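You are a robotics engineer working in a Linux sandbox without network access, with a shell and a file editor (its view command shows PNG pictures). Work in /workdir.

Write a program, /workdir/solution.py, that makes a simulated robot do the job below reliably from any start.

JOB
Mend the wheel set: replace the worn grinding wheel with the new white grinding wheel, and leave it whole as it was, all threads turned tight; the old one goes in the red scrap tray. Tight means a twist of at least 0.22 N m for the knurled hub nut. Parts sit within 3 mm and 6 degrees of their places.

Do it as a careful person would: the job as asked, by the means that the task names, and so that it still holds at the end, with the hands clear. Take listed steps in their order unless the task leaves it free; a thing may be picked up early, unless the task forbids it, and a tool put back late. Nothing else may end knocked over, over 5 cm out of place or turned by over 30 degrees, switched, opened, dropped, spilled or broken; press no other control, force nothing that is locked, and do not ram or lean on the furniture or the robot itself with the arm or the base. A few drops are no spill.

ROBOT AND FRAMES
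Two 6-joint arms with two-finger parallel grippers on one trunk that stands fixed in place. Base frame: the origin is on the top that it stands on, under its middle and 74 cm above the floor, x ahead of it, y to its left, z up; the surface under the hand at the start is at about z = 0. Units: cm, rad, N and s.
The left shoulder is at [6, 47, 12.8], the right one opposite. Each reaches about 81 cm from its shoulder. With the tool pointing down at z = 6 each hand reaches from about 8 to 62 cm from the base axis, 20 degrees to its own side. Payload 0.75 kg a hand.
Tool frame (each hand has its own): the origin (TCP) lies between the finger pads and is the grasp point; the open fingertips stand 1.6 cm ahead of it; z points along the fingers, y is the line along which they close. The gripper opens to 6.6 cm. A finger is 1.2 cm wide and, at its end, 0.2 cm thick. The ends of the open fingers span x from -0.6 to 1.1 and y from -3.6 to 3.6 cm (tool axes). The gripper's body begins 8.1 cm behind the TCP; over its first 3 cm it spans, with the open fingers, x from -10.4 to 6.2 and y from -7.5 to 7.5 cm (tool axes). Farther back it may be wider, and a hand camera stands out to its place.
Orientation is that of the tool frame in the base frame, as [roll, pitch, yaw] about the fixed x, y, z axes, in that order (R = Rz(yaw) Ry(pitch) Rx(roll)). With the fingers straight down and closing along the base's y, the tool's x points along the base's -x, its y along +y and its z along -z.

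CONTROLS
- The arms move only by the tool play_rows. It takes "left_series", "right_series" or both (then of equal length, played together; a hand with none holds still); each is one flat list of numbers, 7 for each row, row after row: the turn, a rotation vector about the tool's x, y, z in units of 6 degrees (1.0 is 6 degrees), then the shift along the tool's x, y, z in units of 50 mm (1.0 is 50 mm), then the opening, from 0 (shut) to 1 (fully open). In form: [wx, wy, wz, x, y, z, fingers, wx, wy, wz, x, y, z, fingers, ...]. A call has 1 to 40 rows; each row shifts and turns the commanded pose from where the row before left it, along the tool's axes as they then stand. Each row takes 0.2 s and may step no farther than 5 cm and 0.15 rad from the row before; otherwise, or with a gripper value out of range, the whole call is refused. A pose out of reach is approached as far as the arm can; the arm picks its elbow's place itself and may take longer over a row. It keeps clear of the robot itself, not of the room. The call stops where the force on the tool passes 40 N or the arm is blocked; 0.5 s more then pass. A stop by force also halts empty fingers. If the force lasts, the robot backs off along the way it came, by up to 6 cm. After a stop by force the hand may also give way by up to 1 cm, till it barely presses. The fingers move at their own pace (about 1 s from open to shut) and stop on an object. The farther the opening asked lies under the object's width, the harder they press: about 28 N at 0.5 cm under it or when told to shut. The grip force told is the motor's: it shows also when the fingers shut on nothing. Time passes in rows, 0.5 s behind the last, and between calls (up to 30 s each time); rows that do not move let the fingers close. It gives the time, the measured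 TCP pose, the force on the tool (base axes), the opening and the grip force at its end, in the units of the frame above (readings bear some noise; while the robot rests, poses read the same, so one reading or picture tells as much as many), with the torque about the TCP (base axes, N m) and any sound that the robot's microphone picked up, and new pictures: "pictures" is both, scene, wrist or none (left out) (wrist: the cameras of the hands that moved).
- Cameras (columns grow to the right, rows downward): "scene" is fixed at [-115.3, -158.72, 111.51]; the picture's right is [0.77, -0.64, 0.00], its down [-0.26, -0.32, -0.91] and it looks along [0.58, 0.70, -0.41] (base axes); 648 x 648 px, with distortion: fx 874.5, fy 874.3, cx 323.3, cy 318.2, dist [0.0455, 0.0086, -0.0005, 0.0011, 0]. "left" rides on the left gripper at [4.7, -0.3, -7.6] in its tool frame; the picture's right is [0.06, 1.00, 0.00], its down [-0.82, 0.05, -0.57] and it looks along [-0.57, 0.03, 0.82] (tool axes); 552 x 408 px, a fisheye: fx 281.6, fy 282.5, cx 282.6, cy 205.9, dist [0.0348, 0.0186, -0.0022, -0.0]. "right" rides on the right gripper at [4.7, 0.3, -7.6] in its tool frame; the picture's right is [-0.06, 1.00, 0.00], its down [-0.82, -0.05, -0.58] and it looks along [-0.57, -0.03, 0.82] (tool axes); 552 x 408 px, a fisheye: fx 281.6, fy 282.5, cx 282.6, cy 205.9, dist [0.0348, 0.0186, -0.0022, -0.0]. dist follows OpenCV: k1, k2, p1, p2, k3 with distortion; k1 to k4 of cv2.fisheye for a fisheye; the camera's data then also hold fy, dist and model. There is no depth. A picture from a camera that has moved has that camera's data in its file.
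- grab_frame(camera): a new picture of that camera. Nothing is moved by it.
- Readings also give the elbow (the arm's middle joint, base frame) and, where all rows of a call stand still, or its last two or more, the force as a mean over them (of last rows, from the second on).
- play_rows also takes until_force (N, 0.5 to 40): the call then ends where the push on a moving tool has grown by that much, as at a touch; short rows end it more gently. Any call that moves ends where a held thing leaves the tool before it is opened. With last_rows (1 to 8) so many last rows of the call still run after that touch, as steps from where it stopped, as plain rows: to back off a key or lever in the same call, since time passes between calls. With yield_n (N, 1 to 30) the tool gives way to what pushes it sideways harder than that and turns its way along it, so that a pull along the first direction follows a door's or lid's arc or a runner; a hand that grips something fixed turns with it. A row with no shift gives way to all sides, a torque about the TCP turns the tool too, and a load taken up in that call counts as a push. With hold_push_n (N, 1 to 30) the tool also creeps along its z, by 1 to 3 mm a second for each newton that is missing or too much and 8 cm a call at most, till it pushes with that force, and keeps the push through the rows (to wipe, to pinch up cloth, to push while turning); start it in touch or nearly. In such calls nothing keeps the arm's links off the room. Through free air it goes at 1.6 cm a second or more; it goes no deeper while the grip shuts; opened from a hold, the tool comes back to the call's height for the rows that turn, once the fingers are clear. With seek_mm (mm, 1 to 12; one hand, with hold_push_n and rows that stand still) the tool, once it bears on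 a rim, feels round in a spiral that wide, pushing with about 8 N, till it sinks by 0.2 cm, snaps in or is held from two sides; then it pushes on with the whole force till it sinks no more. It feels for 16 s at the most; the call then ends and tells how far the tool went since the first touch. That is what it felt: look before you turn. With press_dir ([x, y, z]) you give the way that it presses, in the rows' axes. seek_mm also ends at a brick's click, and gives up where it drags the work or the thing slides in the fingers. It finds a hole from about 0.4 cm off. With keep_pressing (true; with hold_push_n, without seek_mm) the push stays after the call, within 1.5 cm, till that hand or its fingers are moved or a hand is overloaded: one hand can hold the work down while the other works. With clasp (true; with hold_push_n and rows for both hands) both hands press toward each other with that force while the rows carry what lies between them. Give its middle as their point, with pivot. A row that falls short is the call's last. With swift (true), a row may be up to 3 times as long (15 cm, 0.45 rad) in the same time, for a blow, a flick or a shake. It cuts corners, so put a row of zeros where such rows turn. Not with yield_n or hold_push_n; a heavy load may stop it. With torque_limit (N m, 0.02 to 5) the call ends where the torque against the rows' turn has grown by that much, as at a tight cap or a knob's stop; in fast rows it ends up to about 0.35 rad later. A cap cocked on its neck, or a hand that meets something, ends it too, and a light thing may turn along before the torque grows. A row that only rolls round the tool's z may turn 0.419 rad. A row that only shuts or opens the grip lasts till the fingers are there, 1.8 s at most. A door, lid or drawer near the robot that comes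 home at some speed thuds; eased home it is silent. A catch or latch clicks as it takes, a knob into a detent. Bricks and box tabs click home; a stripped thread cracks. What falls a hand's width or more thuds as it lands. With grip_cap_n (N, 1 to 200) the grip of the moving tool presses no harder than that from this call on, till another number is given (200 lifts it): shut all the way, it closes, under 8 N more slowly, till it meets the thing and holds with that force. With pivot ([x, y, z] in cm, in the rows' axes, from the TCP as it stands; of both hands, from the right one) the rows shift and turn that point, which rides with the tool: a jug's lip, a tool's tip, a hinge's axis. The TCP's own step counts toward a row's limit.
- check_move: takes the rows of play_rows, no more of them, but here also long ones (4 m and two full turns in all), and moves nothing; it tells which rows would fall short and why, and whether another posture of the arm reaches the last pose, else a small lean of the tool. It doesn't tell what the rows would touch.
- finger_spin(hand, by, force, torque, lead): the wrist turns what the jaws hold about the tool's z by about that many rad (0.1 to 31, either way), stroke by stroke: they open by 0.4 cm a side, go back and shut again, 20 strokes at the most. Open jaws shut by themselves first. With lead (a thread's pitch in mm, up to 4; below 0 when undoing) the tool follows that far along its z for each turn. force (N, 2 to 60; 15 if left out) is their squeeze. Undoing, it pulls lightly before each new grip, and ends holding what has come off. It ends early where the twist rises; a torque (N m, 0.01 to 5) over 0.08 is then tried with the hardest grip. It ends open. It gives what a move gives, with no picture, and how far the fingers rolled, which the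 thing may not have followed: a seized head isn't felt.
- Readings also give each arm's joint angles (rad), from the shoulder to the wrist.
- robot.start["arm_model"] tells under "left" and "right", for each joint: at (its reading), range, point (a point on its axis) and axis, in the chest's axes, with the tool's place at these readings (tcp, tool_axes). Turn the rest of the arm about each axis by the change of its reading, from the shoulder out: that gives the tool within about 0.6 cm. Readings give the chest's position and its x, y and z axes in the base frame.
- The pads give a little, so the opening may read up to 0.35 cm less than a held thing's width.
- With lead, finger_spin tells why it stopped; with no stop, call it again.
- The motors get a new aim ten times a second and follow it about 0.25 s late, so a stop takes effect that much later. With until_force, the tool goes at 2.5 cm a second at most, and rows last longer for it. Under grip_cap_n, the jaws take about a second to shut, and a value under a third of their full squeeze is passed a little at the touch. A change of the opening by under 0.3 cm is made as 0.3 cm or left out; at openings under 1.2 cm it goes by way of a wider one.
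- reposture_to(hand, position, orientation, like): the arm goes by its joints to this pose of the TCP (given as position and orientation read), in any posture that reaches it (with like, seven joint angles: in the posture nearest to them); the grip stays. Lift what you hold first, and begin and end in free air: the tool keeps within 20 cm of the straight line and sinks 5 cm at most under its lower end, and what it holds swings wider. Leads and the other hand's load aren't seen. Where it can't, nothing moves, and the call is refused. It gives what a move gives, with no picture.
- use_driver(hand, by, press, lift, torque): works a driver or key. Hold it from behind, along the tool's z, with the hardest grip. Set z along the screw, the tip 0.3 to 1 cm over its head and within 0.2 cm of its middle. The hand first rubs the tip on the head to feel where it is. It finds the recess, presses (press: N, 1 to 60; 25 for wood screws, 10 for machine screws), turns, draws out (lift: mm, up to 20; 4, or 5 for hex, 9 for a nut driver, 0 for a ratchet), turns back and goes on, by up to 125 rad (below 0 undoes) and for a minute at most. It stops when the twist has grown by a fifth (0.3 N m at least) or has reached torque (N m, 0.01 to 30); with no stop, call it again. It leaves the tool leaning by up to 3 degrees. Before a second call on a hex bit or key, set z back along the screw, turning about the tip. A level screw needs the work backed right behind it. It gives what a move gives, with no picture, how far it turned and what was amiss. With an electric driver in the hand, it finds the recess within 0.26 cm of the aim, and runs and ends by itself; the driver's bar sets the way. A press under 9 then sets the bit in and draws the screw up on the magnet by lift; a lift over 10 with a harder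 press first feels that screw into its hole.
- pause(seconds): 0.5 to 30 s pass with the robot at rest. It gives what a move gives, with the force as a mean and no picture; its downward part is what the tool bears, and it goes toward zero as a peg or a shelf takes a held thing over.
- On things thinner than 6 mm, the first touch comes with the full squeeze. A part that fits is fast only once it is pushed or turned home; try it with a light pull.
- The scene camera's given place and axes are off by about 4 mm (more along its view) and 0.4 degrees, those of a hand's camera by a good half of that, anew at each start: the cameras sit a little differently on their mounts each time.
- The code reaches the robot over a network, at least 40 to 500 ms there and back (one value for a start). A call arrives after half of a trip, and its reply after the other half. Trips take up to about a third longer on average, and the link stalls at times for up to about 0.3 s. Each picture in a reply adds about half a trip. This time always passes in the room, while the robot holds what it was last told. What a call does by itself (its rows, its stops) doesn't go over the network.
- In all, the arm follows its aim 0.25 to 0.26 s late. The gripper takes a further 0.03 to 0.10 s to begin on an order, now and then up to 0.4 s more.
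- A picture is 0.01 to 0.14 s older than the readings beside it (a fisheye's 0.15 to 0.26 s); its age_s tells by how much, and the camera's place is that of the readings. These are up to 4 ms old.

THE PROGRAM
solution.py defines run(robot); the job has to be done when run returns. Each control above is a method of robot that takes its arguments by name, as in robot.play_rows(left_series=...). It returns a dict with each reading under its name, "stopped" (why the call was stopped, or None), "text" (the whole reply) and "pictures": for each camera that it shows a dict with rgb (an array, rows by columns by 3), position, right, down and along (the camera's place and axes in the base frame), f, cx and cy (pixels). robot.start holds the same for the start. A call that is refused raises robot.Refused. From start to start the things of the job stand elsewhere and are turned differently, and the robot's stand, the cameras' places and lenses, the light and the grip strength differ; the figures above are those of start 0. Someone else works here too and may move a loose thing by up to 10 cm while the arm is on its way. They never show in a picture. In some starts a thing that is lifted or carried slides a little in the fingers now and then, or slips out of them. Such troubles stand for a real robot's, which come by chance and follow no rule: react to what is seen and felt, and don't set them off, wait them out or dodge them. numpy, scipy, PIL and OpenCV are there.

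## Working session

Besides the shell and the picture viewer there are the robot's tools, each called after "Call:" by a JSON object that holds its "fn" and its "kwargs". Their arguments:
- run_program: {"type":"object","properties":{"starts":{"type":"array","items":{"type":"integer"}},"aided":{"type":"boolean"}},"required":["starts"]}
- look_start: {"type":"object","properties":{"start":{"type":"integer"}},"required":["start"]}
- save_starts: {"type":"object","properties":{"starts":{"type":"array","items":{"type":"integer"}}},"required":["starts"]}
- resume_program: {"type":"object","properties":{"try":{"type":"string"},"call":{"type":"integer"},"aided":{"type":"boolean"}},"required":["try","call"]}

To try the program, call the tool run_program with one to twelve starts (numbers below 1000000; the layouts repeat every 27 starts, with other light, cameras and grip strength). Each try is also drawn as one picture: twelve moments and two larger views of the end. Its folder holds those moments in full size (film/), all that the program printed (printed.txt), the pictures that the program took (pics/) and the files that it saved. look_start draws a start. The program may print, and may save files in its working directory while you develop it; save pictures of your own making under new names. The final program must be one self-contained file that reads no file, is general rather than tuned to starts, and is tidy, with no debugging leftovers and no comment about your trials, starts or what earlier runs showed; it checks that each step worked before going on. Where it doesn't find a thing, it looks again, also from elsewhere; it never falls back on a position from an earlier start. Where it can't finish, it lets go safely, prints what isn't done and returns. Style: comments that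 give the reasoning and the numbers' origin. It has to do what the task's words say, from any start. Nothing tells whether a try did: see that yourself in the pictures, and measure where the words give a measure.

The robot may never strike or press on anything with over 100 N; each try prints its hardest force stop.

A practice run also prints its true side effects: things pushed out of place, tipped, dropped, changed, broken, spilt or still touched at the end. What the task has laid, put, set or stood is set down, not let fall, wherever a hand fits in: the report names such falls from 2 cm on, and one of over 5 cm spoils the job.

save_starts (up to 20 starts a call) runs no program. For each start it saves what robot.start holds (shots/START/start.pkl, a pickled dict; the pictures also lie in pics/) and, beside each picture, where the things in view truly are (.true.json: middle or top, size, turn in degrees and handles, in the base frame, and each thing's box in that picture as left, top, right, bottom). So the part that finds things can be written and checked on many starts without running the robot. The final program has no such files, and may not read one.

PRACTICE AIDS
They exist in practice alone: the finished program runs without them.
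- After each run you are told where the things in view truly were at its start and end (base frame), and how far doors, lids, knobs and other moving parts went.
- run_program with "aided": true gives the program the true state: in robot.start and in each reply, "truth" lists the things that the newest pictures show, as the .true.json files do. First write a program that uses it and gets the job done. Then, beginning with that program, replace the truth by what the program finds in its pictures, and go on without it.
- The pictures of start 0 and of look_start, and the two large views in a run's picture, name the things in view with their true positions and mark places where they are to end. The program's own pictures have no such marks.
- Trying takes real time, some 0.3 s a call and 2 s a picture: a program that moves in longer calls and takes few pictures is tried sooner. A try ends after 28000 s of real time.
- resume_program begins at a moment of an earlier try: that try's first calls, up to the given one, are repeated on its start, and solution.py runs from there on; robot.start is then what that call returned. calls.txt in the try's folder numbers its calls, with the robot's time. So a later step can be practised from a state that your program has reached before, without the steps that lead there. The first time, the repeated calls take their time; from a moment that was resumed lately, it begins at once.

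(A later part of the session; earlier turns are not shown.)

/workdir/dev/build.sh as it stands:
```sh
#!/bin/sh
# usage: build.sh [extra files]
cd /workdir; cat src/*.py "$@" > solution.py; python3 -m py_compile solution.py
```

```bash
cd /workdir; cat src/80_handling.py; cat dev/summ.sh
```

```text
# ---------------------------------------------------------------- moving a part

# The nut's twist in N m as read, which includes up to 0.1 of the wrist's friction: what is aimed at,
# and what is still enough for the 0.22 that is asked.
TIGHT, TIGHT_ENOUGH = 0.5, 0.35


class Handler(Bench):
    """Takes parts and sets them down. A step that fails brings the hand back into free air
    and raises a Mishap."""

    def __init__(self, robot):
        super().__init__(robot)
        self.planner = Planner(self.room)
        self.way = None  # the one that is being followed
        self.watched = []  # views of the present part in the fingers; a further one is taken from elsewhere

    def refind(self, thing, views, reach=13.0):
        """Follow a thing that may have been shifted. Returns whether the views show it."""
        turn = 0.2 if thing.name == "tray" else 0.0
        step = min(thing.radius / 5, 1.5)
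        trials = grid(thing.p, reach, step, thing.p[2], np.unique(turn * np.arange(-4, 5)))
        found, score = self.search(views, thing, trials, step, turn)
        if score < FOUND:
            return False
        thing.p, thing.R = found[:3], about(2, found[3]) @ thing.R
        self.fit(views, thing, turn / 2)
        return True

    def holds(self, arm):
        """Whether the part is still between the fingers. Notes where that puts it."""
        part, (p, R) = arm.held, arm.pose
        part.p, part.R = p + R @ arm.in_hand[0], R @ arm.in_hand[1]
        if arm.gap < grip_width(part) - 0.45:  # the pads give by up to 0.35 cm
            arm.held, arm.weight = None, 0.0
        return arm.held is not None

    def check_grip(self, way, low=False):
        """Make sure of the part. If it is lost while the hand is `low` at its place, the hand rises."""
        if not self.holds(way.arm):
            if low:
                way.arm.fingers(way.arm.gap if way.part.is_wheel else FULL_GAP)
                way.arm.glide(way.laden[0], step=0.8)
            way.arm.fingers(FULL_GAP)  # shut fingers hide much of the camera's view
            raise Mishap(f"the {way.part.name} is not in the fingers")

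    def measure_grip(self, way, views):
        """See how the part sits in the fingers, since it shifts there as it is gripped and carried."""
        self.check_grip(way)
        arm, part, things = way.arm, way.part, self.room.things
        p, R = arm.pose
        if part.is_wheel:
            trials = grid(np.zeros(3), 3.0, 0.5, 0)
            trials[:, :3] = part.p + trials[:, :3] @ part.R.T
            found, score = Search(views, part, things).best(trials, 0.5) if views else (None, 0.0)
            if score < FOUND:
                raise Mishap(f"the {part.name} does not show in the fingers")
            part.p = found[:3]
            adjust(views, things, [([part], [0.5, 0.5, 0.2, 0.05, 0.05, 0])], slack=(0.15, 0.004))
        else:
            # A ring may have slid toward the fingertips or turned about the line between the pads,
            # so the fit starts from several such poses.
            pads, fits = p + 0.8 * R[:, 2], []
            meant = p + R @ way.in_hand[0], R @ way.in_hand[1]
            for slide, tilt in itertools.product((0.0, 0.7, 1.4), (0.0, -0.25, 0.25)):
                turn = from_rotvec(tilt * R[:, 1])
                part.p, part.R = pads + turn @ (meant[0] + slide * R[:, 2] - pads), turn @ meant[1]
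                edges, = adjust(views, [part], [([part], [0.4, 0.4, 0.4, 0.08, 0.08, 0])], reaches=(16, 10, 6, 3))
                tilt = np.linalg.norm(np.cross(part.R[:, 2], meant[1][:, 2]))
                fits.append((edges.weight.mean() * (1 - tilt / 1.5), tilt, part.p, part.R))
            _, tilt, part.p, part.R = max(fits, key=lambda fit: fit[0])
            # Shading on a ring's walls feigns a tilt of up to 0.1 rad, so only a larger one is believed.
            if tilt < 0.11:
                part.R = meant[1]
                adjust(views, things, [([part], [0.4, 0.4, 0.3, 0, 0, 0])], reaches=(6, 4, 3))
        arm.in_hand = R.T @ (part.p - p), R.T @ part.R

    def pick_up(self, way):
        """Take a part and lift it clear. Returns False, with nothing touched, if it has been shifted."""
        self.way, arm, part = way, way.arm, way.part
        self.go_home(self.room.other(arm))
        self.travel(arm, way.q[-1])
        arm.fingers(FULL_GAP)
        if part.on is not self.hub:
            if not self.refind(part, [arm.look(self.room)]):
                raise Mishap(f"the {part.name} is not where it was")
            if np.linalg.norm(part.p - way.place) > 1.0:
                for thing in self.room.under(part):  # what bears it has been shifted along
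                    thing.p = np.r_[part.p[:2], thing.p[2]]
                return False
        way.place = part.p
        way.lay_out()
        if not arm.allows(arm.line(way.empty[::-1] + way.laden[::-1]), way.gap):
            raise Mishap(f"the robot will not let its hand go to the {part.name} that way")
        self.reach_in(way)
        if threaded(part, part.on):
            self.unscrew(way)
        self.lift(way)
        return True

    def reach_in(self, way):
        arm, (p, R) = way.arm, way.laden[-1]
        if way.gap < FULL_GAP:
            arm.fingers(way.gap)
        # Stop short first: beside a wheel's rim, or with the fingertips just over a ring. Then put
        # the tips in by only so much that a finger which lands on the part doesn't press hard.
        near = way.empty[-2::-1] if way.part.is_wheel else [(p + (way.part.height + 0.3) * UP, R)]
        poses = list(zip(*between(near + [(p, R)], 0.4, 0.025)))
        first = next(i for i, pose in enumerate(poses) if np.linalg.norm(pose[0] - poses[0][0]) > 1.3)
        arm.settle(poses[0])
        if not (arm.ease(*poses[1:first + 1]) and arm.ease(*poses[first:])):
            arm.glide(*near[::-1], way.empty[-1], step=0.8)
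            raise Mishap(f"the fingers did not get round the {way.part.name}")
        arm.settle()

    def lift(self, way):
        arm, part = way.arm, way.part
        if part.is_wheel and part.on is not self.hub:
            arm.weight = 0.3 * WHEEL_WEIGHT  # the lower finger tips the wheel up as it closes
            arm.fingers(1.5, rows=5)
        arm.fingers(0.0)
        arm.held, arm.in_hand = part, way.in_hand
        if self.holds(arm) and arm.gap < grip_width(part) + 0.45:
            arm.weight = WHEEL_WEIGHT if part.is_wheel else 0.0
            # On the spindle a short pull first, and then one of 4 cm at a time, shows a jam before it is forced.
            poses = list(zip(*between(way.laden[::-1], 0.4, 0.02)))[1:]
            stages = np.r_[0, 3, np.arange(9, len(poses) - 3, 10 if part.on is self.hub else 99), len(poses)]
            for first, last in zip(stages, stages[1:]):
                risen = arm.ease(*poses[first:last], give=0.8)
                self.check_grip(way, low=True)
                if not risen:
                    arm.ease(way.laden[-1])
                    break
            else:
                part.on = None
                return
        part.p, part.R = way.place, np.eye(3)
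        self.let_go(way)
        raise Mishap(f"the {part.name} did not come up")

    def let_go(self, way):
        """Open the fingers, at a wheel so slowly that the lower one lets it down, and draw back."""
        arm = way.arm
        arm.held, arm.weight = None, 0.4 * arm.weight
        arm.fingers(way.gap, rows=int(1.5 * max(way.gap - arm.gap, 0)) + 1 if way.part.is_wheel else 1)
        arm.weight = 0.0
        if way.part.is_wheel:
            arm.glide(*way.empty[:-1], step=0.45, turn=0.04)
        arm.glide(way.empty[-1])

    def watch(self, way):
        """Views of the part in the fingers and of its place. A hand sees a ring that it holds from
        above, but a wheel only edge on, so there the other hand has to look."""
        arm, part = way.arm, way.part
        if not part.is_wheel:
            return [arm.look(self.room)]
        arm.rest()
        arm.claim = way.q
        try:
            views = self.look_at(self.room.other(arm), part.p - 3 * UP, (26, 34, 42),
                                 [part] + self.room.group(way.on), self.watched,
                                 way.on if way.on.name == "rest" else None)
        finally:
            arm.claim = None
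        self.watched += views
        return views

    def carry(self, on, place):
        """Bring the held part over its place, following a rest or tray that has been shifted.

        Returns the way to set it down and the views taken there."""
        arm, part = self.way.arm, self.way.part
        for _ in range(4):
            self.go_home(self.room.other(arm))
            way = self.planner.onward(self.way, on, place)
            if way is None:
                raise Mishap(f"no way was found to carry the {part.name} to its place")
            self.way, path = way, self.planner.carry(way, arm.goal)
            if not arm.allows(np.vstack([path[::3], way.q]), way.gap):
                raise Mishap(f"the robot will not let its hand carry the {part.name} that way")
            stopped = arm.play(path)
            self.check_grip(way)
            if stopped:
                raise Mishap(f"the {arm.side} arm was stopped: {stopped}")
            views = self.watch(way)
            self.measure_grip(way, views)
            if on is not None and on.name in ("rest", "tray"):
                if not self.refind(on, views):
                    raise Mishap(f"the {on.name} is not where it was")
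                place = place_on(part, on)
            if np.linalg.norm(place - way.place) < 1.5:
                way.place = place
                return way, views
        raise Mishap(f"the {on.name} does not stay in its place")

    def lower(self, way, views):
        """Bring the held part down to its seat. Where it catches, lift it, look again and try anew."""
        for _ in range(3):
            way.lay_out(way.arm.in_hand)
            down = self.descend(way)
            self.check_grip(way, low=True)
            if down:
                return
            way.arm.ease(way.laden[0])
            way.arm.rest()
            self.measure_grip(way, [views[0].arm.look(self.room)])
        raise Mishap(f"the {way.part.name} does not go down to its seat")

    def descend(self, way):
        arm, (top, _), (p, R) = way.arm, way.laden[0], way.laden[-1]
        # On the spindle a part can catch on the tip and on the step under the thread.
        levels = [top + (foot - OVER_SPINDLE) * UP for foot in (SPINDLE_TIP, SPINDLE_STEP)
                  if way.on is self.hub and foot > way.place[2]]
        if arm.glide(((levels + [p])[0] + 1.2 * UP, R)):
            return False
        self.check_grip(way, low=True)
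        arm.settle(within=0.17 if levels else 0.3)
        for level in levels:
            for width in (0.3, 0.5):
                passed = arm.wriggle(level + 0.15 * UP, level - 0.7 * UP, R, width)
                self.check_grip(way, low=True)
                if passed:
                    break
            else:
                return False
        if not levels:
            arm.weight *= 0.6  # the wheel's far side is borne from here on
        return arm.ease((p, R), give=0.55)

    def set_down(self, on, place):
        """Carry the held part to its place, set it down there and see that it stays."""
        way, views = self.carry(on, place)
        arm, part, place = way.arm, way.part, way.place
        self.lower(way, views)
        part.p, part.R, part.on = place, np.eye(3), on
        tight = True
        if threaded(part, on):
            arm.held = None
            tight = self.screw_on(arm)
            part.p = place = self.hub.p + SEATS["nut"] * UP
        self.let_go(way)
        if not tight:
            raise Mishap("the nut did not run down its thread and tighten")
        if not self.refind(part, [views[0].arm.look(self.room)], reach=4.0):
            raise Mishap(f"the {part.name} does not show at its place")
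        if np.linalg.norm(part.p - place) > {"hub": 0.5, "rest": 1.0, "tray": 3.5}.get(on and on.name, 2.0):
            raise Mishap(f"the {part.name} is not on its seat")
        if on is self.hub:
            part.p = place

    def lay_flat(self, ring):
        """Tip over a ring that has landed on its rim, so that it can be gripped from above."""
        arm, start, (over, beside, through) = self.planner.tipping(ring)
        self.go_home(self.room.other(arm))
        self.travel(arm, start)
        arm.fingers(0.0)
        for pose in zip(*between([over, beside, through], 1.3)):  # in short moves, so that a block is noticed early
            if not arm.ease(pose, give=0.6):
                break
        arm.glide((arm.chain.pose(arm.goal)[0] + 1.5 * UP, over[1]), over)
        arm.fingers(FULL_GAP)

    def grip_nut(self, arm, spin):
        """Take a new grip on the nut with the wrist turned to an end of its range."""
        arm.fingers(6.2)
        arm.roll(spin)
        # At this height the fingers have the nut wherever it is on its 6 mm of thread.
        p = self.hub.p + from_above(Thing("nut", UP), SEATS["nut"])[0]
        arm.settle((p, axes(-UP, arm.pose[1][:, 0])), within=0.2)
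        arm.fingers(0.0)

    def unscrew(self, way):
        """The nut has 4 to 4.6 turns of thread; six strokes make 5.4 turns."""
        arm, spin = way.arm, way.arm.spin
        for _ in range(6):
            self.grip_nut(arm, STROKE)
            arm.roll(-STROKE)
        arm.fingers(FULL_GAP)
        arm.roll(spin)
        way.place = way.part.p = place_on(way.part, self.hub)
        way.lay_out()
        arm.settle(way.laden[-1])

    def screw_on(self, arm):
        """Run the nut down under a light push and tighten it in small steps.

        Returns whether it got tight, and no earlier than at the end of its thread."""
        spin, turns, twist = arm.spin, 0.0, 0.0
        for _ in range(9):
            self.grip_nut(arm, -STROKE)
            p, R = arm.chain.pose(arm.goal)
            arm.glide((p - 0.25 * UP, R))
            if arm.roll(STROKE, torque_limit=0.3):
                for _ in range(12):
                    if twist < TIGHT and arm.spin < STROKE:
                        arm.roll(arm.spin + 0.06)
                        twist = max(twist, arm.twist)
            turns += (arm.spin + STROKE) / (2 * np.pi)
            if twist > TIGHT_ENOUGH:
                break
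        arm.fingers(FULL_GAP)
        arm.roll(spin)
        return twist > TIGHT_ENOUGH and turns > 3.3
#!/bin/sh
# usage: summ.sh 031
for d in /workdir/runs/$1_start*; do echo "== $d"; grep -h "PRINT\|STOPPED\|CRASH\|END\|SCREWED\|WATCHDOG\|LOCATE\|force on the tool\|blocked" $d/log.txt | cut -c1-190 | head -${2:-16}; done
```

```bash
cd /workdir; sh dev/build.sh dev/dbg.py dev/r_job.py; cat dev/r_job.py | head -150
```

```text
def wrapm(cls,name,before=None,after=None):
    f=getattr(cls,name)
    def g(s,*a,**k):
        if before: before(s,*a,**k)
        r=f(s,*a,**k)
        if after: after(s,r,*a,**k)
        return r
    setattr(cls,name,g)
SHIFT=[np.zeros(3)]; LAST={}; NP=[0]
def fresh():
    if SPY[0].aided: SPY[0].grab_frame(camera='scene')
def vs(thing):
    ts=true_of(SPY[0],thing.name)
    if not ts: return '%s %s (no truth)'%(thing.name,thing.p)
    c=thing.p+thing.R[:,2]*(thing.height/2 if thing.name!='rest' else 2.3)-SHIFT[0]; t=min(ts,key=lambda t:np.linalg.norm(np.array(t['centre'])[:2]-c[:2]))
    return '%s %s err %s tilt %.1f/%s true %s'%(thing.name,thing.p,c-t['centre'],np.degrees(np.arccos(min(1,thing.R[2,2]))),t.get('tilt'),t['centre'])
def shot(tag,views,things):
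    for v in views:
        e=Edges(v,things); e.match(2); e.miss=((e.target-e.uv)*e.normal).sum(1); e.weight=e.score*(np.abs(e.miss)<1.2)
        NP[0]+=1; cv2.imwrite('v%02d_%s.jpg'%(NP[0],tag.replace(' ','')),draw(v,e))
        pickle.dump((v.picture,v.q,v.arm.side,v.arm.gap,[(t.name,t.p,t.R) for t in things],SPY[0].truth),open('v%02d.pkl'%NP[0],'wb'))
REC=[]
def held(arm):
    ts=true_of(SPY[0],arm.held.name) if arm.held else []
    return 'true %s tilt %s'%(ts[0]['centre']-(JOB[0].hub.p-SHIFT[0]),ts[0]['tilt']) if ts else ''
JOB=[None]
def hooks():
    wrapm(Bench,'search',after=lambda s,r,views,thing,*a:log('  search',thing.name,len(views),r[0],round(r[1],2)))
    wrapm(Arm,'ease',after=lambda s,r,*a,**k:log('  ease',s.side,r,'z %.2f'%s.pose[0][2],'lag',s.lag,'gap',s.gap,held(s)))
    wrapm(Arm,'read',after=lambda s,r,reply:REC.append(dict(side=s.side,n=SPY[0].n,t=SPY[0].t,q=s.q.copy(),goal=getattr(s,'goal',s.q).copy(),rub=getattr(s,'rubbing',np.zeros(6)).copy(),weight=getattr(s,'weight',0),aim=getattr(s,'aim',None),call=SPY[0].call,stopped=reply.get('stopped'),held=getattr(getattr(s,'held',None),'name',None),F=reply[s.side+'_wrist_force'],M=reply[s.side+'_moment'],stack=[f.name for f in traceback.extract_stack()[-9:-2] if f.name!='g'])))
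    wrapm(Arm,'roll',after=lambda s,r,to,**k:log('  roll %.2f -> %.2f'%(to,s.chain.sign*s.q[5]),'twist',s.twist,'lag',s.lag,'gap',s.gap))
    wrapm(Handler,'refind',after=lambda s,r,t,views,**k:(log('  refind',r,vs(t)),shot('refind '+t.name,views,s.room.things)))
    wrapm(Handler,'measure_grip',after=lambda s,r,w,views:(log('  grip',w.arm.in_hand[0],np.degrees(w.arm.in_hand[1][:,2]),vs(w.part),'slack',views[0].slack[:3]),shot('grip '+w.part.name,views,s.room.things)))
    wrapm(Handler,'pick_up',before=lambda s,w:log('PICK',w.part.name,w.arm.side,'bearing %.0f roll %.0f clear %.1f'%(np.degrees(w.bearing),np.degrees(w.hold),w.clearance),w.q[-1]))
    wrapm(Handler,'lower',before=lambda s,w,v:log('LOWER',w.part.name,w.place,'bearing %.0f clear %.1f'%(np.degrees(w.bearing),w.clearance),w.q[-1]))
    wrapm(Arm,'gets_there',before=lambda s,b,g:s.lag@b>g and log('  nudge',s.lag))
    wrapm(Handler,'screw_on',after=lambda s,r,w:log('SCREWED',r))
    wrapm(Arm,'wriggle',after=lambda s,r,h,l,R,w:log('  wriggle',w,r,'z %.2f'%s.pose[0][2],'lag',s.lag,'gap',s.gap,held(s)))
    wrapm(Job,'locate',before=lambda s,p:(fresh(),log('LOCATE',vs(p))),after=lambda s,r,p:log('LOCATED',vs(p),p.on and p.on.name))
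    wrapm(Job,'bring',before=lambda s,p,w:save((s,SHIFT[0]),'s%02d'%(14-len(s.to_do))))
    def prepared(job,r):
        t=true_of(SPY[0],'nut')
        if t: SHIFT[0]=(job.hub.p-t[0]['centre'])*[1,1,0]
        log('SHIFT',SHIFT[0],'cpu',time.process_time())
    wrapm(Job,'prepare',after=prepared)
    wrapm(Job,'stands_on_rim',after=lambda s,r,p,v:(log('  on rim',r,vs(p)),shot('rim '+p.name,v[-2:],s.room.things)))
    wrapm(Handler,'lay_flat',before=lambda s,r:log('TIP',vs(r)),after=lambda s,x,r:(fresh(),log('TIPPED',vs(r))))
    wrapm(Job,'withdraw',before=lambda s:log('WITHDRAW',s.to_do))
_run=run; _print=print
def print(*a,**k):
    if 'file' in k: return _print(*a,**k)
    log('PRINT',*a); _print(*a)
def run(robot):
    global Job
    boot(); ALARM[0]=2600; hooks(); _J=Job
    spy=Spy(robot)
    if RESUME:
        (job,SHIFT[0]),spy.n=load(RESUME,spy); _J.prepare=lambda s:None
    else: job=Job(spy)
    JOB[0]=job
    if EXTRA: EXTRA(job,spy)
    try:
        for stage in (job.work, job.withdraw):
            try: stage()
            except (Trouble, robot.Refused) as trouble: log('STOPPED',trouble,traceback.format_exc())
    except Exception: log('CRASH',traceback.format_exc())
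    pickle.dump(REC,open('rec.pkl','wb'))
    log('END',job.to_do,'cpu',time.process_time(),'wall',time.time()-T0)
RESUME=None; EXTRA=None
```

Call:
{"fn": "run_program", "kwargs": {"starts": [100,101,102,103,104,105,106,107,108,109,110,111], "aided": true}}

```text
start 100: the program ran to its end; ended at 1059 s after 544 calls; force stops 0; side effects: none; picture: runs/037_start100/film.png
truly, at the start (base frame, cm): white grinding wheel middle [15.7, -15.6, 4.1], turned 99.0 degrees; pink grinding wheel middle [12.0, 2.5, 11.4], turned 90.0 degrees; steel flange middle [12.0, 2.5, 12.8], turned 90.0 degrees; brass thrust collar middle [12.0, 2.5, 14.4], turned 90.0 degrees; knurled hub nut middle [12.0, 2.5, 16.2], turned 90.0 degrees; worn grinding wheel middle [12.0, 2.5, 7.6], turned 90.0 degrees; scrap top [8.4, 23.1, 0.4], turned 103.0 degrees; red scrap tray middle [8.4, 23.1, 1.5], turned 103.0 degrees; wheel rest middle [11.0, -28.5, 2.3], turned 90.0 degrees
truly, at the end (base frame, cm): white grinding wheel middle [12.0, 2.5, 7.6], turned 93.0 degrees; pink grinding wheel middle [12.0, 2.5, 11.4], turned 105.0 degrees; steel flange middle [12.0, 2.5, 12.8], turned 91.0 degrees; brass thrust collar middle [12.0, 2.5, 14.4], turned -60.0 degrees; knurled hub nut middle [12.0, 2.5, 16.2], turned -160.0 degrees; worn grinding wheel middle [8.1, 23.2, 1.1], turned 83.0 degrees; scrap top [8.4, 23.2, 0.4], turned 103.0 degrees; wheel rest middle [11.0, -28.5, 2.3], turned 90.0 degrees; red scrap tray middle [8.4, 23.2, 1.5], turned 103.0 degrees

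start 101: the program ran to its end; ended at 736 s after 438 calls; force stops 0; side effects: none; picture: runs/037_start101/film.png
truly, at the start (base frame, cm): white grinding wheel middle [1.0, 15.4, 4.1], turned -96.0 degrees; green wheel spacer middle [18.0, 7.5, 9.5], turned -90.0 degrees; pink grinding wheel middle [18.0, 7.5, 11.4], turned -90.0 degrees; steel flange middle [18.0, 7.5, 12.8], turned -90.0 degrees; brass thrust collar middle [18.0, 7.5, 14.4], turned -90.0 degrees; knurled hub nut middle [18.0, 7.5, 16.2], turned -90.0 degrees; worn grinding wheel middle [18.0, 7.5, 7.6], turned -90.0 degrees; scrap top [14.3, -18.8, 0.4], turned -78.0 degrees; wheel rest middle [33.0, 23.5, 2.3], turned -90.0 degrees; wheel rest middle [19.0, 38.5, 2.3], turned -90.0 degrees; safety goggles middle [58.0, -36.5, 3.7], turned -110.0 degrees; leaflet middle [53.4, 7.9, 13.3], turned -80.0 degrees; wheel rest middle [1.0, 15.4, 2.3], turned -121.0 degrees
truly, at the end (base frame, cm): white grinding wheel middle [18.0, 7.5, 7.6], turned -63.0 degrees; green wheel spacer middle [18.0, 7.5, 9.5], turned -90.0 degrees; pink grinding wheel middle [18.0, 7.5, 11.4], turned -90.0 degrees; steel flange middle [18.0, 7.5, 12.8], turned -180.0 degrees; brass thrust collar middle [18.0, 7.5, 14.4], turned -90.0 degrees; knurled hub nut middle [18.0, 7.5, 16.2], turned 43.0 degrees; worn grinding wheel middle [13.2, -17.9, 1.1], turned -88.0 degrees; scrap top [14.3, -18.8, 0.4], turned -78.0 degrees; wheel rest middle [19.0, 38.5, 2.3], turned -90.0 degrees; wheel rest middle [33.0, 23.5, 2.3], turned -90.0 degrees; safety goggles middle [58.0, -36.5, 3.7], turned -110.0 degrees; work gloves middle [58.3, 50.3, 1.3], turned -78.0 degrees; red scrap tray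 middle [14.3, -18.8, 1.5], turned -78.0 degrees

start 102: the program ran to its end; ended at 783 s after 499 calls; force stops 0; side effects: none; picture: runs/037_start102/film.png
truly, at the start (base frame, cm): white grinding wheel middle [20.5, -8.9, 4.1], turned 135.0 degrees; pink grinding wheel middle [12.0, 2.5, 11.4], turned 90.0 degrees; steel flange middle [12.0, 2.5, 12.8], turned 90.0 degrees; brass thrust collar middle [12.0, 2.5, 14.4], turned 90.0 degrees; knurled hub nut middle [12.0, 2.5, 16.2], turned 90.0 degrees; worn grinding wheel middle [12.0, 2.5, 7.6], turned 90.0 degrees; scrap top [19.8, 26.2, 0.4], turned 104.0 degrees; red scrap tray middle [19.8, 26.2, 1.5], turned 104.0 degrees; wheel rest middle [11.0, -28.5, 2.3], turned 90.0 degrees
truly, at the end (base frame, cm): white grinding wheel middle [12.0, 2.5, 7.6], turned 93.0 degrees; pink grinding wheel middle [12.0, 2.5, 11.4], turned 89.0 degrees; steel flange middle [12.0, 2.5, 12.8], turned 76.0 degrees; brass thrust collar middle [12.0, 2.5, 14.4], turned 90.0 degrees; knurled hub nut middle [12.0, 2.5, 16.2], turned -137.0 degrees; worn grinding wheel middle [21.6, 26.3, 1.1], turned 151.0 degrees; scrap top [19.8, 26.2, 0.4], turned 104.0 degrees; red scrap tray middle [19.8, 26.2, 1.5], turned 104.0 degrees; wheel rest middle [11.0, -28.5, 2.3], turned 90.0 degrees
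Trying again, since the nut is not in the fingers.

start 103: the program ran to its end; ended at 1068 s after 617 calls; force stops 4, the hardest at 45 N; side effects: none; picture: runs/037_start103/film.png
truly, at the start (base frame, cm): white grinding wheel middle [27.1, -7.1, 4.1], turned 120.0 degrees; green wheel spacer middle [12.0, 2.5, 9.5], turned 90.0 degrees; pink grinding wheel middle [12.0, 2.5, 11.4], turned 90.0 degrees; steel flange middle [12.0, 2.5, 12.8], turned 90.0 degrees; brass thrust collar middle [12.0, 2.5, 14.4], turned 90.0 degrees; knurled hub nut middle [12.0, 2.5, 16.2], turned 90.0 degrees; worn grinding wheel middle [12.0, 2.5, 7.6], turned 90.0 degrees; scrap top [11.2, 23.1, 0.4], turned 83.0 degrees; red scrap tray middle [11.2, 23.1, 1.5], turned 83.0 degrees; wheel rest middle [11.0, -28.5, 2.3], turned 90.0 degrees
truly, at the end (base frame, cm): white grinding wheel middle [12.0, 2.5, 7.6], turned 137.0 degrees; green wheel spacer middle [12.0, 2.5, 9.5], turned 89.0 degrees; pink grinding wheel middle [12.0, 2.5, 11.4], turned 105.0 degrees; steel flange middle [12.0, 2.5, 12.8], turned 90.0 degrees; brass thrust collar middle [12.0, 2.5, 14.4], turned 61.0 degrees; knurled hub nut middle [18.9, 15.7, 1.4], turned 151.0 degrees; worn grinding wheel middle [11.3, 22.0, 1.1], turned 65.0 degrees; scrap top [11.9, 21.8, 0.4], turned 82.0 degrees; wheel rest middle [11.0, -28.5, 2.3], turned 90.0 degrees; red scrap tray middle [11.9, 21.8, 1.5], turned 82.0 degrees
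Trying again, since the flange is not in the fingers.
Trying again, since the nut did not run down its thread and tighten.
Trying again, since the fingers did not get round the nut.
Trying again, since the fingers did not get round the nut.
Trying again, since the fingers did not get round the nut.
Trying again, since the fingers did not get round the nut.
Trying again, since no way was found to move the nut.
Trying again, since no way was found to move the nut.
Trying again, since no way was found to move the nut.
Trying again, since the fingers did not get round the nut.
Trying again, since the nut is not where it was.
Trying again, since no way was found to move the nut.

start 104: the program ran to its end; ended at 891 s after 476 calls; force stops 0; side effects: none; picture: runs/037_start104/film.png
truly, at the start (base frame, cm): white grinding wheel middle [10.7, 18.3, 4.1], turned -55.0 degrees; pink grinding wheel middle [13.0, 2.5, 11.4], turned -90.0 degrees; steel flange middle [13.0, 2.5, 12.8], turned -90.0 degrees; brass thrust collar middle [13.0, 2.5, 14.4], turned -90.0 degrees; knurled hub nut middle [13.0, 2.5, 16.2], turned -90.0 degrees; worn grinding wheel middle [13.0, 2.5, 7.6], turned -90.0 degrees; scrap top [14.2, -22.1, 0.4], turned -116.0 degrees; wheel rest middle [28.0, 18.5, 2.3], turned -90.0 degrees; leaflet middle [48.4, -6.5, 13.3], turned -83.0 degrees; wheel rest middle [10.7, 18.3, 2.3], turned -80.0 degrees; red scrap tray middle [14.2, -22.1, 1.5], turned -116.0 degrees; wheel rest middle [14.0, 33.5, 2.3], turned -90.0 degrees
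truly, at the end (base frame, cm): white grinding wheel middle [13.0, 2.5, 7.6], turned -65.0 degrees; green wheel spacer middle [13.0, 2.5, 9.5], turned -90.0 degrees; pink grinding wheel middle [13.0, 2.5, 11.4], turned -128.0 degrees; steel flange middle [13.0, 2.5, 12.8], turned 31.0 degrees; brass thrust collar middle [13.0, 2.5, 14.4], turned -44.0 degrees; knurled hub nut middle [13.0, 2.5, 16.2], turned 94.0 degrees; worn grinding wheel middle [15.3, -23.2, 1.1], turned -84.0 degrees; scrap top [14.2, -22.1, 0.4], turned -116.0 degrees; safety goggles middle [53.0, -41.5, 3.7], turned -110.0 degrees; wheel rest middle [14.0, 33.5, 2.3], turned -90.0 degrees; work gloves middle [53.3, 45.3, 1.3], turned -78.0 degrees; wheel rest middle [28.0, 18.6, 2.3], turned -90.0 degrees; red scrap tray middle [14.2, -22.1, 1.5], turned -116.0 degrees

start 105: the program ran to its end; ended at 1317 s after 740 calls; force stops 0; side effects: none; picture: runs/037_start105/film.png
truly, at the start (base frame, cm): white grinding wheel middle [30.9, -8.1, 4.1], turned 108.0 degrees; green wheel spacer middle [12.0, 2.5, 9.5], turned 90.0 degrees; pink grinding wheel middle [12.0, 2.5, 11.4], turned 90.0 degrees; steel flange middle [12.0, 2.5, 12.8], turned 90.0 degrees; brass thrust collar middle [12.0, 2.5, 14.4], turned 90.0 degrees; knurled hub nut middle [12.0, 2.5, 16.2], turned 90.0 degrees; worn grinding wheel middle [12.0, 2.5, 7.6], turned 90.0 degrees; scrap top [17.7, 22.8, 0.4], turned 94.0 degrees; red scrap tray middle [17.7, 22.8, 1.5], turned 94.0 degrees; wheel rest middle [11.0, -28.5, 2.3], turned 90.0 degrees
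truly, at the end (base frame, cm): white grinding wheel middle [12.0, 2.5, 7.6], turned 153.0 degrees; green wheel spacer middle [12.0, 2.5, 9.5], turned -56.0 degrees; pink grinding wheel middle [12.0, 2.5, 11.4], turned 99.0 degrees; steel flange middle [12.0, 2.5, 12.8], turned -15.0 degrees; brass thrust collar middle [12.0, 2.5, 14.4], turned -75.0 degrees; knurled hub nut middle [12.0, 2.5, 16.2], turned 117.0 degrees; worn grinding wheel middle [17.3, 22.9, 1.1], turned 135.0 degrees; scrap top [17.7, 22.8, 0.4], turned 94.0 degrees; wheel rest middle [11.0, -28.5, 2.3], turned 90.0 degrees; red scrap tray middle [17.7, 22.8, 1.5], turned 94.0 degrees
Trying again, since the collar is not in the fingers.
Trying again, since the collar does not go down to its seat.
Trying again, since the collar does not go down to its seat.
Trying again, since the collar does not go down to its seat.
Trying again, since the collar does not go down to its seat.
Trying again, since the collar does not go down to its seat.
Trying again, since the collar does not go down to its seat.
Trying again, since the collar does not go down to its seat.
Trying again, since the collar does not go down to its seat.
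Trying again, since the collar does not go down to its seat.
Trying again, since the worn wheel did not come up.

start 106: the program ran to its end; ended at 706 s after 443 calls; force stops 0; side effects: none; picture: runs/037_start106/film.png
truly, at the start (base frame, cm): white grinding wheel middle [26.8, -2.5, 4.1], turned 138.0 degrees; pink grinding wheel middle [12.0, 2.5, 11.4], turned 90.0 degrees; steel flange middle [12.0, 2.5, 12.8], turned 90.0 degrees; brass thrust collar middle [12.0, 2.5, 14.4], turned 90.0 degrees; knurled hub nut middle [12.0, 2.5, 16.2], turned 90.0 degrees; worn grinding wheel middle [12.0, 2.5, 7.6], turned 90.0 degrees; scrap top [20.0, 21.4, 0.4], turned 87.0 degrees; red scrap tray middle [20.0, 21.4, 1.5], turned 87.0 degrees; wheel rest middle [26.8, -2.5, 2.3], turned 113.0 degrees; wheel rest middle [11.0, -28.5, 2.3], turned 90.0 degrees
truly, at the end (base frame, cm): white grinding wheel middle [12.0, 2.4, 7.6], turned 157.0 degrees; pink grinding wheel middle [12.0, 2.5, 11.4], turned 99.0 degrees; steel flange middle [12.0, 2.5, 12.8], turned 92.0 degrees; brass thrust collar middle [12.0, 2.5, 14.4], turned 96.0 degrees; knurled hub nut middle [12.0, 2.5, 16.2], turned -162.0 degrees; worn grinding wheel middle [20.5, 21.7, 1.1], turned 134.0 degrees; scrap top [20.0, 21.4, 0.4], turned 87.0 degrees; wheel rest middle [11.0, -28.5, 2.3], turned 90.0 degrees; red scrap tray middle [20.0, 21.4, 1.5], turned 87.0 degrees

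start 107: the program ran to its end; ended at 881 s after 493 calls; force stops 0; side effects: none; picture: runs/037_start107/film.png
truly, at the start (base frame, cm): white grinding wheel middle [0.5, 21.2, 4.1], turned -101.0 degrees; green wheel spacer middle [13.0, 2.5, 9.5], turned -90.0 degrees; pink grinding wheel middle [13.0, 2.5, 11.4], turned -90.0 degrees; steel flange middle [13.0, 2.5, 12.8], turned -90.0 degrees; brass thrust collar middle [13.0, 2.5, 14.4], turned -90.0 degrees; knurled hub nut middle [13.0, 2.5, 16.2], turned -90.0 degrees; worn grinding wheel middle [13.0, 2.5, 7.6], turned -90.0 degrees; scrap top [20.9, -18.4, 0.4], turned -73.0 degrees; wheel rest middle [28.0, 18.5, 2.3], turned -90.0 degrees; safety goggles middle [53.0, -41.5, 3.7], turned -110.0 degrees; leaflet middle [49.8, -0.3, 13.3], turned -93.0 degrees; wheel rest middle [14.0, 33.5, 2.3], turned -90.0 degrees; wheel rest middle [0.5, 21.2, 2.3], turned -126.0 degrees; red scrap tray middle [20.9, -18.4, 1.5], turned -73.0 degrees
truly, at the end (base frame, cm): white grinding wheel middle [13.0, 2.5, 7.6], turned -33.0 degrees; green wheel spacer middle [13.0, 2.5, 9.5], turned -120.0 degrees; pink grinding wheel middle [12.9, 2.5, 11.4], turned -90.0 degrees; steel flange middle [13.0, 2.5, 12.8], turned -90.0 degrees; brass thrust collar middle [13.0, 2.5, 14.4], turned -165.0 degrees; knurled hub nut middle [13.0, 2.5, 16.2], turned 96.0 degrees; worn grinding wheel middle [20.6, -19.6, 1.1], turned -104.0 degrees; scrap top [20.9, -18.4, 0.4], turned -73.0 degrees; safety goggles middle [53.0, -41.5, 3.7], turned -110.0 degrees; wheel rest middle [14.0, 33.5, 2.3], turned -90.0 degrees; work gloves middle [53.3, 45.3, 1.3], turned -78.0 degrees; wheel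 rest middle [28.0, 18.5, 2.3], turned -90.0 degrees; red scrap tray middle [20.9, -18.4, 1.5], turned -73.0 degrees
Trying again, since the spacer is not in the fingers.

start 108: the program ran to its end; ended at 774 s after 468 calls; force stops 0; side effects: none; picture: runs/037_start108/film.png
truly, at the start (base frame, cm): white grinding wheel middle [6.0, 18.5, 4.1], turned -85.0 degrees; pink grinding wheel middle [18.0, -2.5, 11.4], turned -90.0 degrees; steel flange middle [18.0, -2.5, 12.8], turned -90.0 degrees; brass thrust collar middle [18.0, -2.5, 14.4], turned -90.0 degrees; knurled hub nut middle [18.0, -2.5, 16.2], turned -90.0 degrees; worn grinding wheel middle [18.0, -2.5, 7.6], turned -90.0 degrees; scrap top [23.5, -22.7, 0.4], turned -57.0 degrees; wheel rest middle [33.0, 13.5, 2.3], turned -90.0 degrees; red scrap tray middle [23.5, -22.7, 1.5], turned -57.0 degrees; leaflet middle [50.5, -7.2, 13.3], turned -89.0 degrees; wheel rest middle [19.0, 28.5, 2.3], turned -90.0 degrees; wheel rest middle [6.0, 18.5, 2.3], turned -110.0 degrees
truly, at the end (base frame, cm): white grinding wheel middle [18.0, -2.4, 7.6], turned -134.0 degrees; pink grinding wheel middle [18.0, -2.5, 11.4], turned -90.0 degrees; steel flange middle [18.0, -2.5, 12.8], turned -75.0 degrees; brass thrust collar middle [18.0, -2.5, 14.4], turned 150.0 degrees; knurled hub nut middle [18.0, -2.5, 16.2], turned 115.0 degrees; worn grinding wheel middle [24.4, -23.3, 1.1], turned -172.0 degrees; scrap top [23.5, -22.7, 0.4], turned -57.0 degrees; wheel rest middle [19.0, 28.5, 2.3], turned -90.0 degrees; safety goggles middle [58.0, -46.5, 3.7], turned -110.0 degrees; red scrap tray middle [23.5, -22.7, 1.5], turned -57.0 degrees; work gloves middle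 [58.2, 40.3, 1.3], turned -78.0 degrees
Trying again, since the left arm cannot reach a pose.

start 109: the program ran to its end; ended at 946 s after 466 calls; force stops 0; side effects: none; picture: runs/037_start109/film.png
truly, at the start (base frame, cm): white grinding wheel middle [30.0, -16.8, 4.1], turned 140.0 degrees; green wheel spacer middle [12.0, 2.5, 9.5], turned 90.0 degrees; pink grinding wheel middle [12.0, 2.5, 11.4], turned 90.0 degrees; steel flange middle [12.0, 2.5, 12.8], turned 90.0 degrees; brass thrust collar middle [12.0, 2.5, 14.4], turned 90.0 degrees; knurled hub nut middle [12.0, 2.5, 16.2], turned 90.0 degrees; worn grinding wheel middle [12.0, 2.5, 7.6], turned 90.0 degrees; scrap top [23.3, 24.1, 0.4], turned 102.0 degrees; red scrap tray middle [23.3, 24.1, 1.5], turned 102.0 degrees; wheel rest middle [11.0, -28.5, 2.3], turned 90.0 degrees; wheel rest middle [30.0, -16.8, 2.3], turned 115.0 degrees
truly, at the end (base frame, cm): white grinding wheel middle [12.0, 2.5, 7.6], turned -178.0 degrees; green wheel spacer middle [12.0, 2.5, 9.5], turned 0.0 degrees; pink grinding wheel middle [12.0, 2.5, 11.4], turned 105.0 degrees; steel flange middle [12.0, 2.5, 12.8], turned 120.0 degrees; brass thrust collar middle [12.0, 2.5, 14.4], turned -31.0 degrees; knurled hub nut middle [12.0, 2.5, 16.2], turned -95.0 degrees; worn grinding wheel middle [21.7, 23.6, 1.1], turned 173.0 degrees; scrap top [23.2, 24.1, 0.4], turned 102.0 degrees; red scrap tray middle [23.2, 24.1, 1.5], turned 102.0 degrees; wheel rest middle [11.0, -28.5, 2.3], turned 90.0 degrees; wheel rest middle [30.0, -16.8, 2.3], turned 115.0 degrees

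start 110: the program ran to its end; ended at 835 s after 477 calls; force stops 0; side effects: none; picture: runs/037_start110/film.png
truly, at the start (base frame, cm): white grinding wheel middle [4.1, 20.4, 4.1], turned -30.0 degrees; green wheel spacer middle [18.0, 7.5, 9.5], turned -90.0 degrees; pink grinding wheel middle [18.0, 7.5, 11.4], turned -90.0 degrees; steel flange middle [18.0, 7.5, 12.8], turned -90.0 degrees; brass thrust collar middle [18.0, 7.5, 14.4], turned -90.0 degrees; knurled hub nut middle [18.0, 7.5, 16.2], turned -90.0 degrees; worn grinding wheel middle [18.0, 7.5, 7.6], turned -90.0 degrees; scrap top [16.5, -24.3, 0.4], turned -109.0 degrees; wheel rest middle [33.0, 23.5, 2.3], turned -90.0 degrees; red scrap tray middle [16.5, -24.3, 1.5], turned -109.0 degrees; leaflet middle [56.8, -1.5, 13.3], turned -91.0 degrees; wheel rest middle [19.0, 38.5, 2.3], turned -90.0 degrees; wheel rest middle [4.1, 20.4, 2.3], turned -55.0 degrees
truly, at the end (base frame, cm): white grinding wheel middle [18.0, 7.5, 7.6], turned 22.0 degrees; green wheel spacer middle [18.0, 7.6, 9.5], turned -90.0 degrees; pink grinding wheel middle [18.0, 7.5, 11.4], turned -90.0 degrees; steel flange middle [18.0, 7.5, 12.8], turned -90.0 degrees; brass thrust collar middle [18.0, 7.5, 14.4], turned -135.0 degrees; knurled hub nut middle [18.0, 7.5, 16.2], turned 55.0 degrees; worn grinding wheel middle [16.2, -24.2, 1.1], turned -46.0 degrees; scrap top [16.5, -24.3, 0.4], turned -109.0 degrees; wheel rest middle [19.0, 38.5, 2.3], turned -90.0 degrees; wheel rest middle [33.0, 23.5, 2.3], turned -90.0 degrees; red scrap tray middle [16.5, -24.3, 1.5], turned -109.0 degrees; safety goggles middle [58.0, -36.5, 3.7], turned -110.0 degrees; work gloves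 middle [58.3, 50.3, 1.3], turned -78.0 degrees
Trying again, since the robot will not let its hand go to the white wheel that way.

start 111: the program ran to its end; ended at 952 s after 512 calls; force stops 0; side effects: none; picture: runs/037_start111/film.png
truly, at the start (base frame, cm): white grinding wheel middle [25.9, -11.7, 4.1], turned 122.0 degrees; green wheel spacer middle [12.0, 2.5, 9.5], turned 90.0 degrees; pink grinding wheel middle [12.0, 2.5, 11.4], turned 90.0 degrees; steel flange middle [12.0, 2.5, 12.8], turned 90.0 degrees; brass thrust collar middle [12.0, 2.5, 14.4], turned 90.0 degrees; knurled hub nut middle [12.0, 2.5, 16.2], turned 90.0 degrees; worn grinding wheel middle [12.0, 2.5, 7.6], turned 90.0 degrees; scrap top [20.4, 22.1, 0.4], turned 94.0 degrees; wheel rest middle [25.9, -11.7, 2.3], turned 97.0 degrees; red scrap tray middle [20.4, 22.1, 1.5], turned 94.0 degrees; wheel rest middle [11.0, -28.5, 2.3], turned 90.0 degrees; wheel rest middle [-3.0, -13.5, 2.3], turned 90.0 degrees
truly, at the end (base frame, cm): white grinding wheel middle [12.0, 2.5, 7.6], turned 139.0 degrees; green wheel spacer middle [12.0, 2.5, 9.5], turned 91.0 degrees; pink grinding wheel middle [12.0, 2.5, 11.4], turned 91.0 degrees; steel flange middle [12.0, 2.5, 12.8], turned 3.0 degrees; brass thrust collar middle [12.0, 2.5, 14.4], turned 121.0 degrees; knurled hub nut middle [12.0, 2.5, 16.2], turned -128.0 degrees; worn grinding wheel middle [21.7, 22.3, 1.1], turned 142.0 degrees; scrap top [20.4, 22.1, 0.4], turned 94.0 degrees; wheel rest middle [11.0, -28.5, 2.3], turned 90.0 degrees; red scrap tray middle [20.4, 22.1, 1.5], turned 94.0 degrees
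Trying again, since the collar is not in the fingers.
Trying again, since the collar is not where it was.
```

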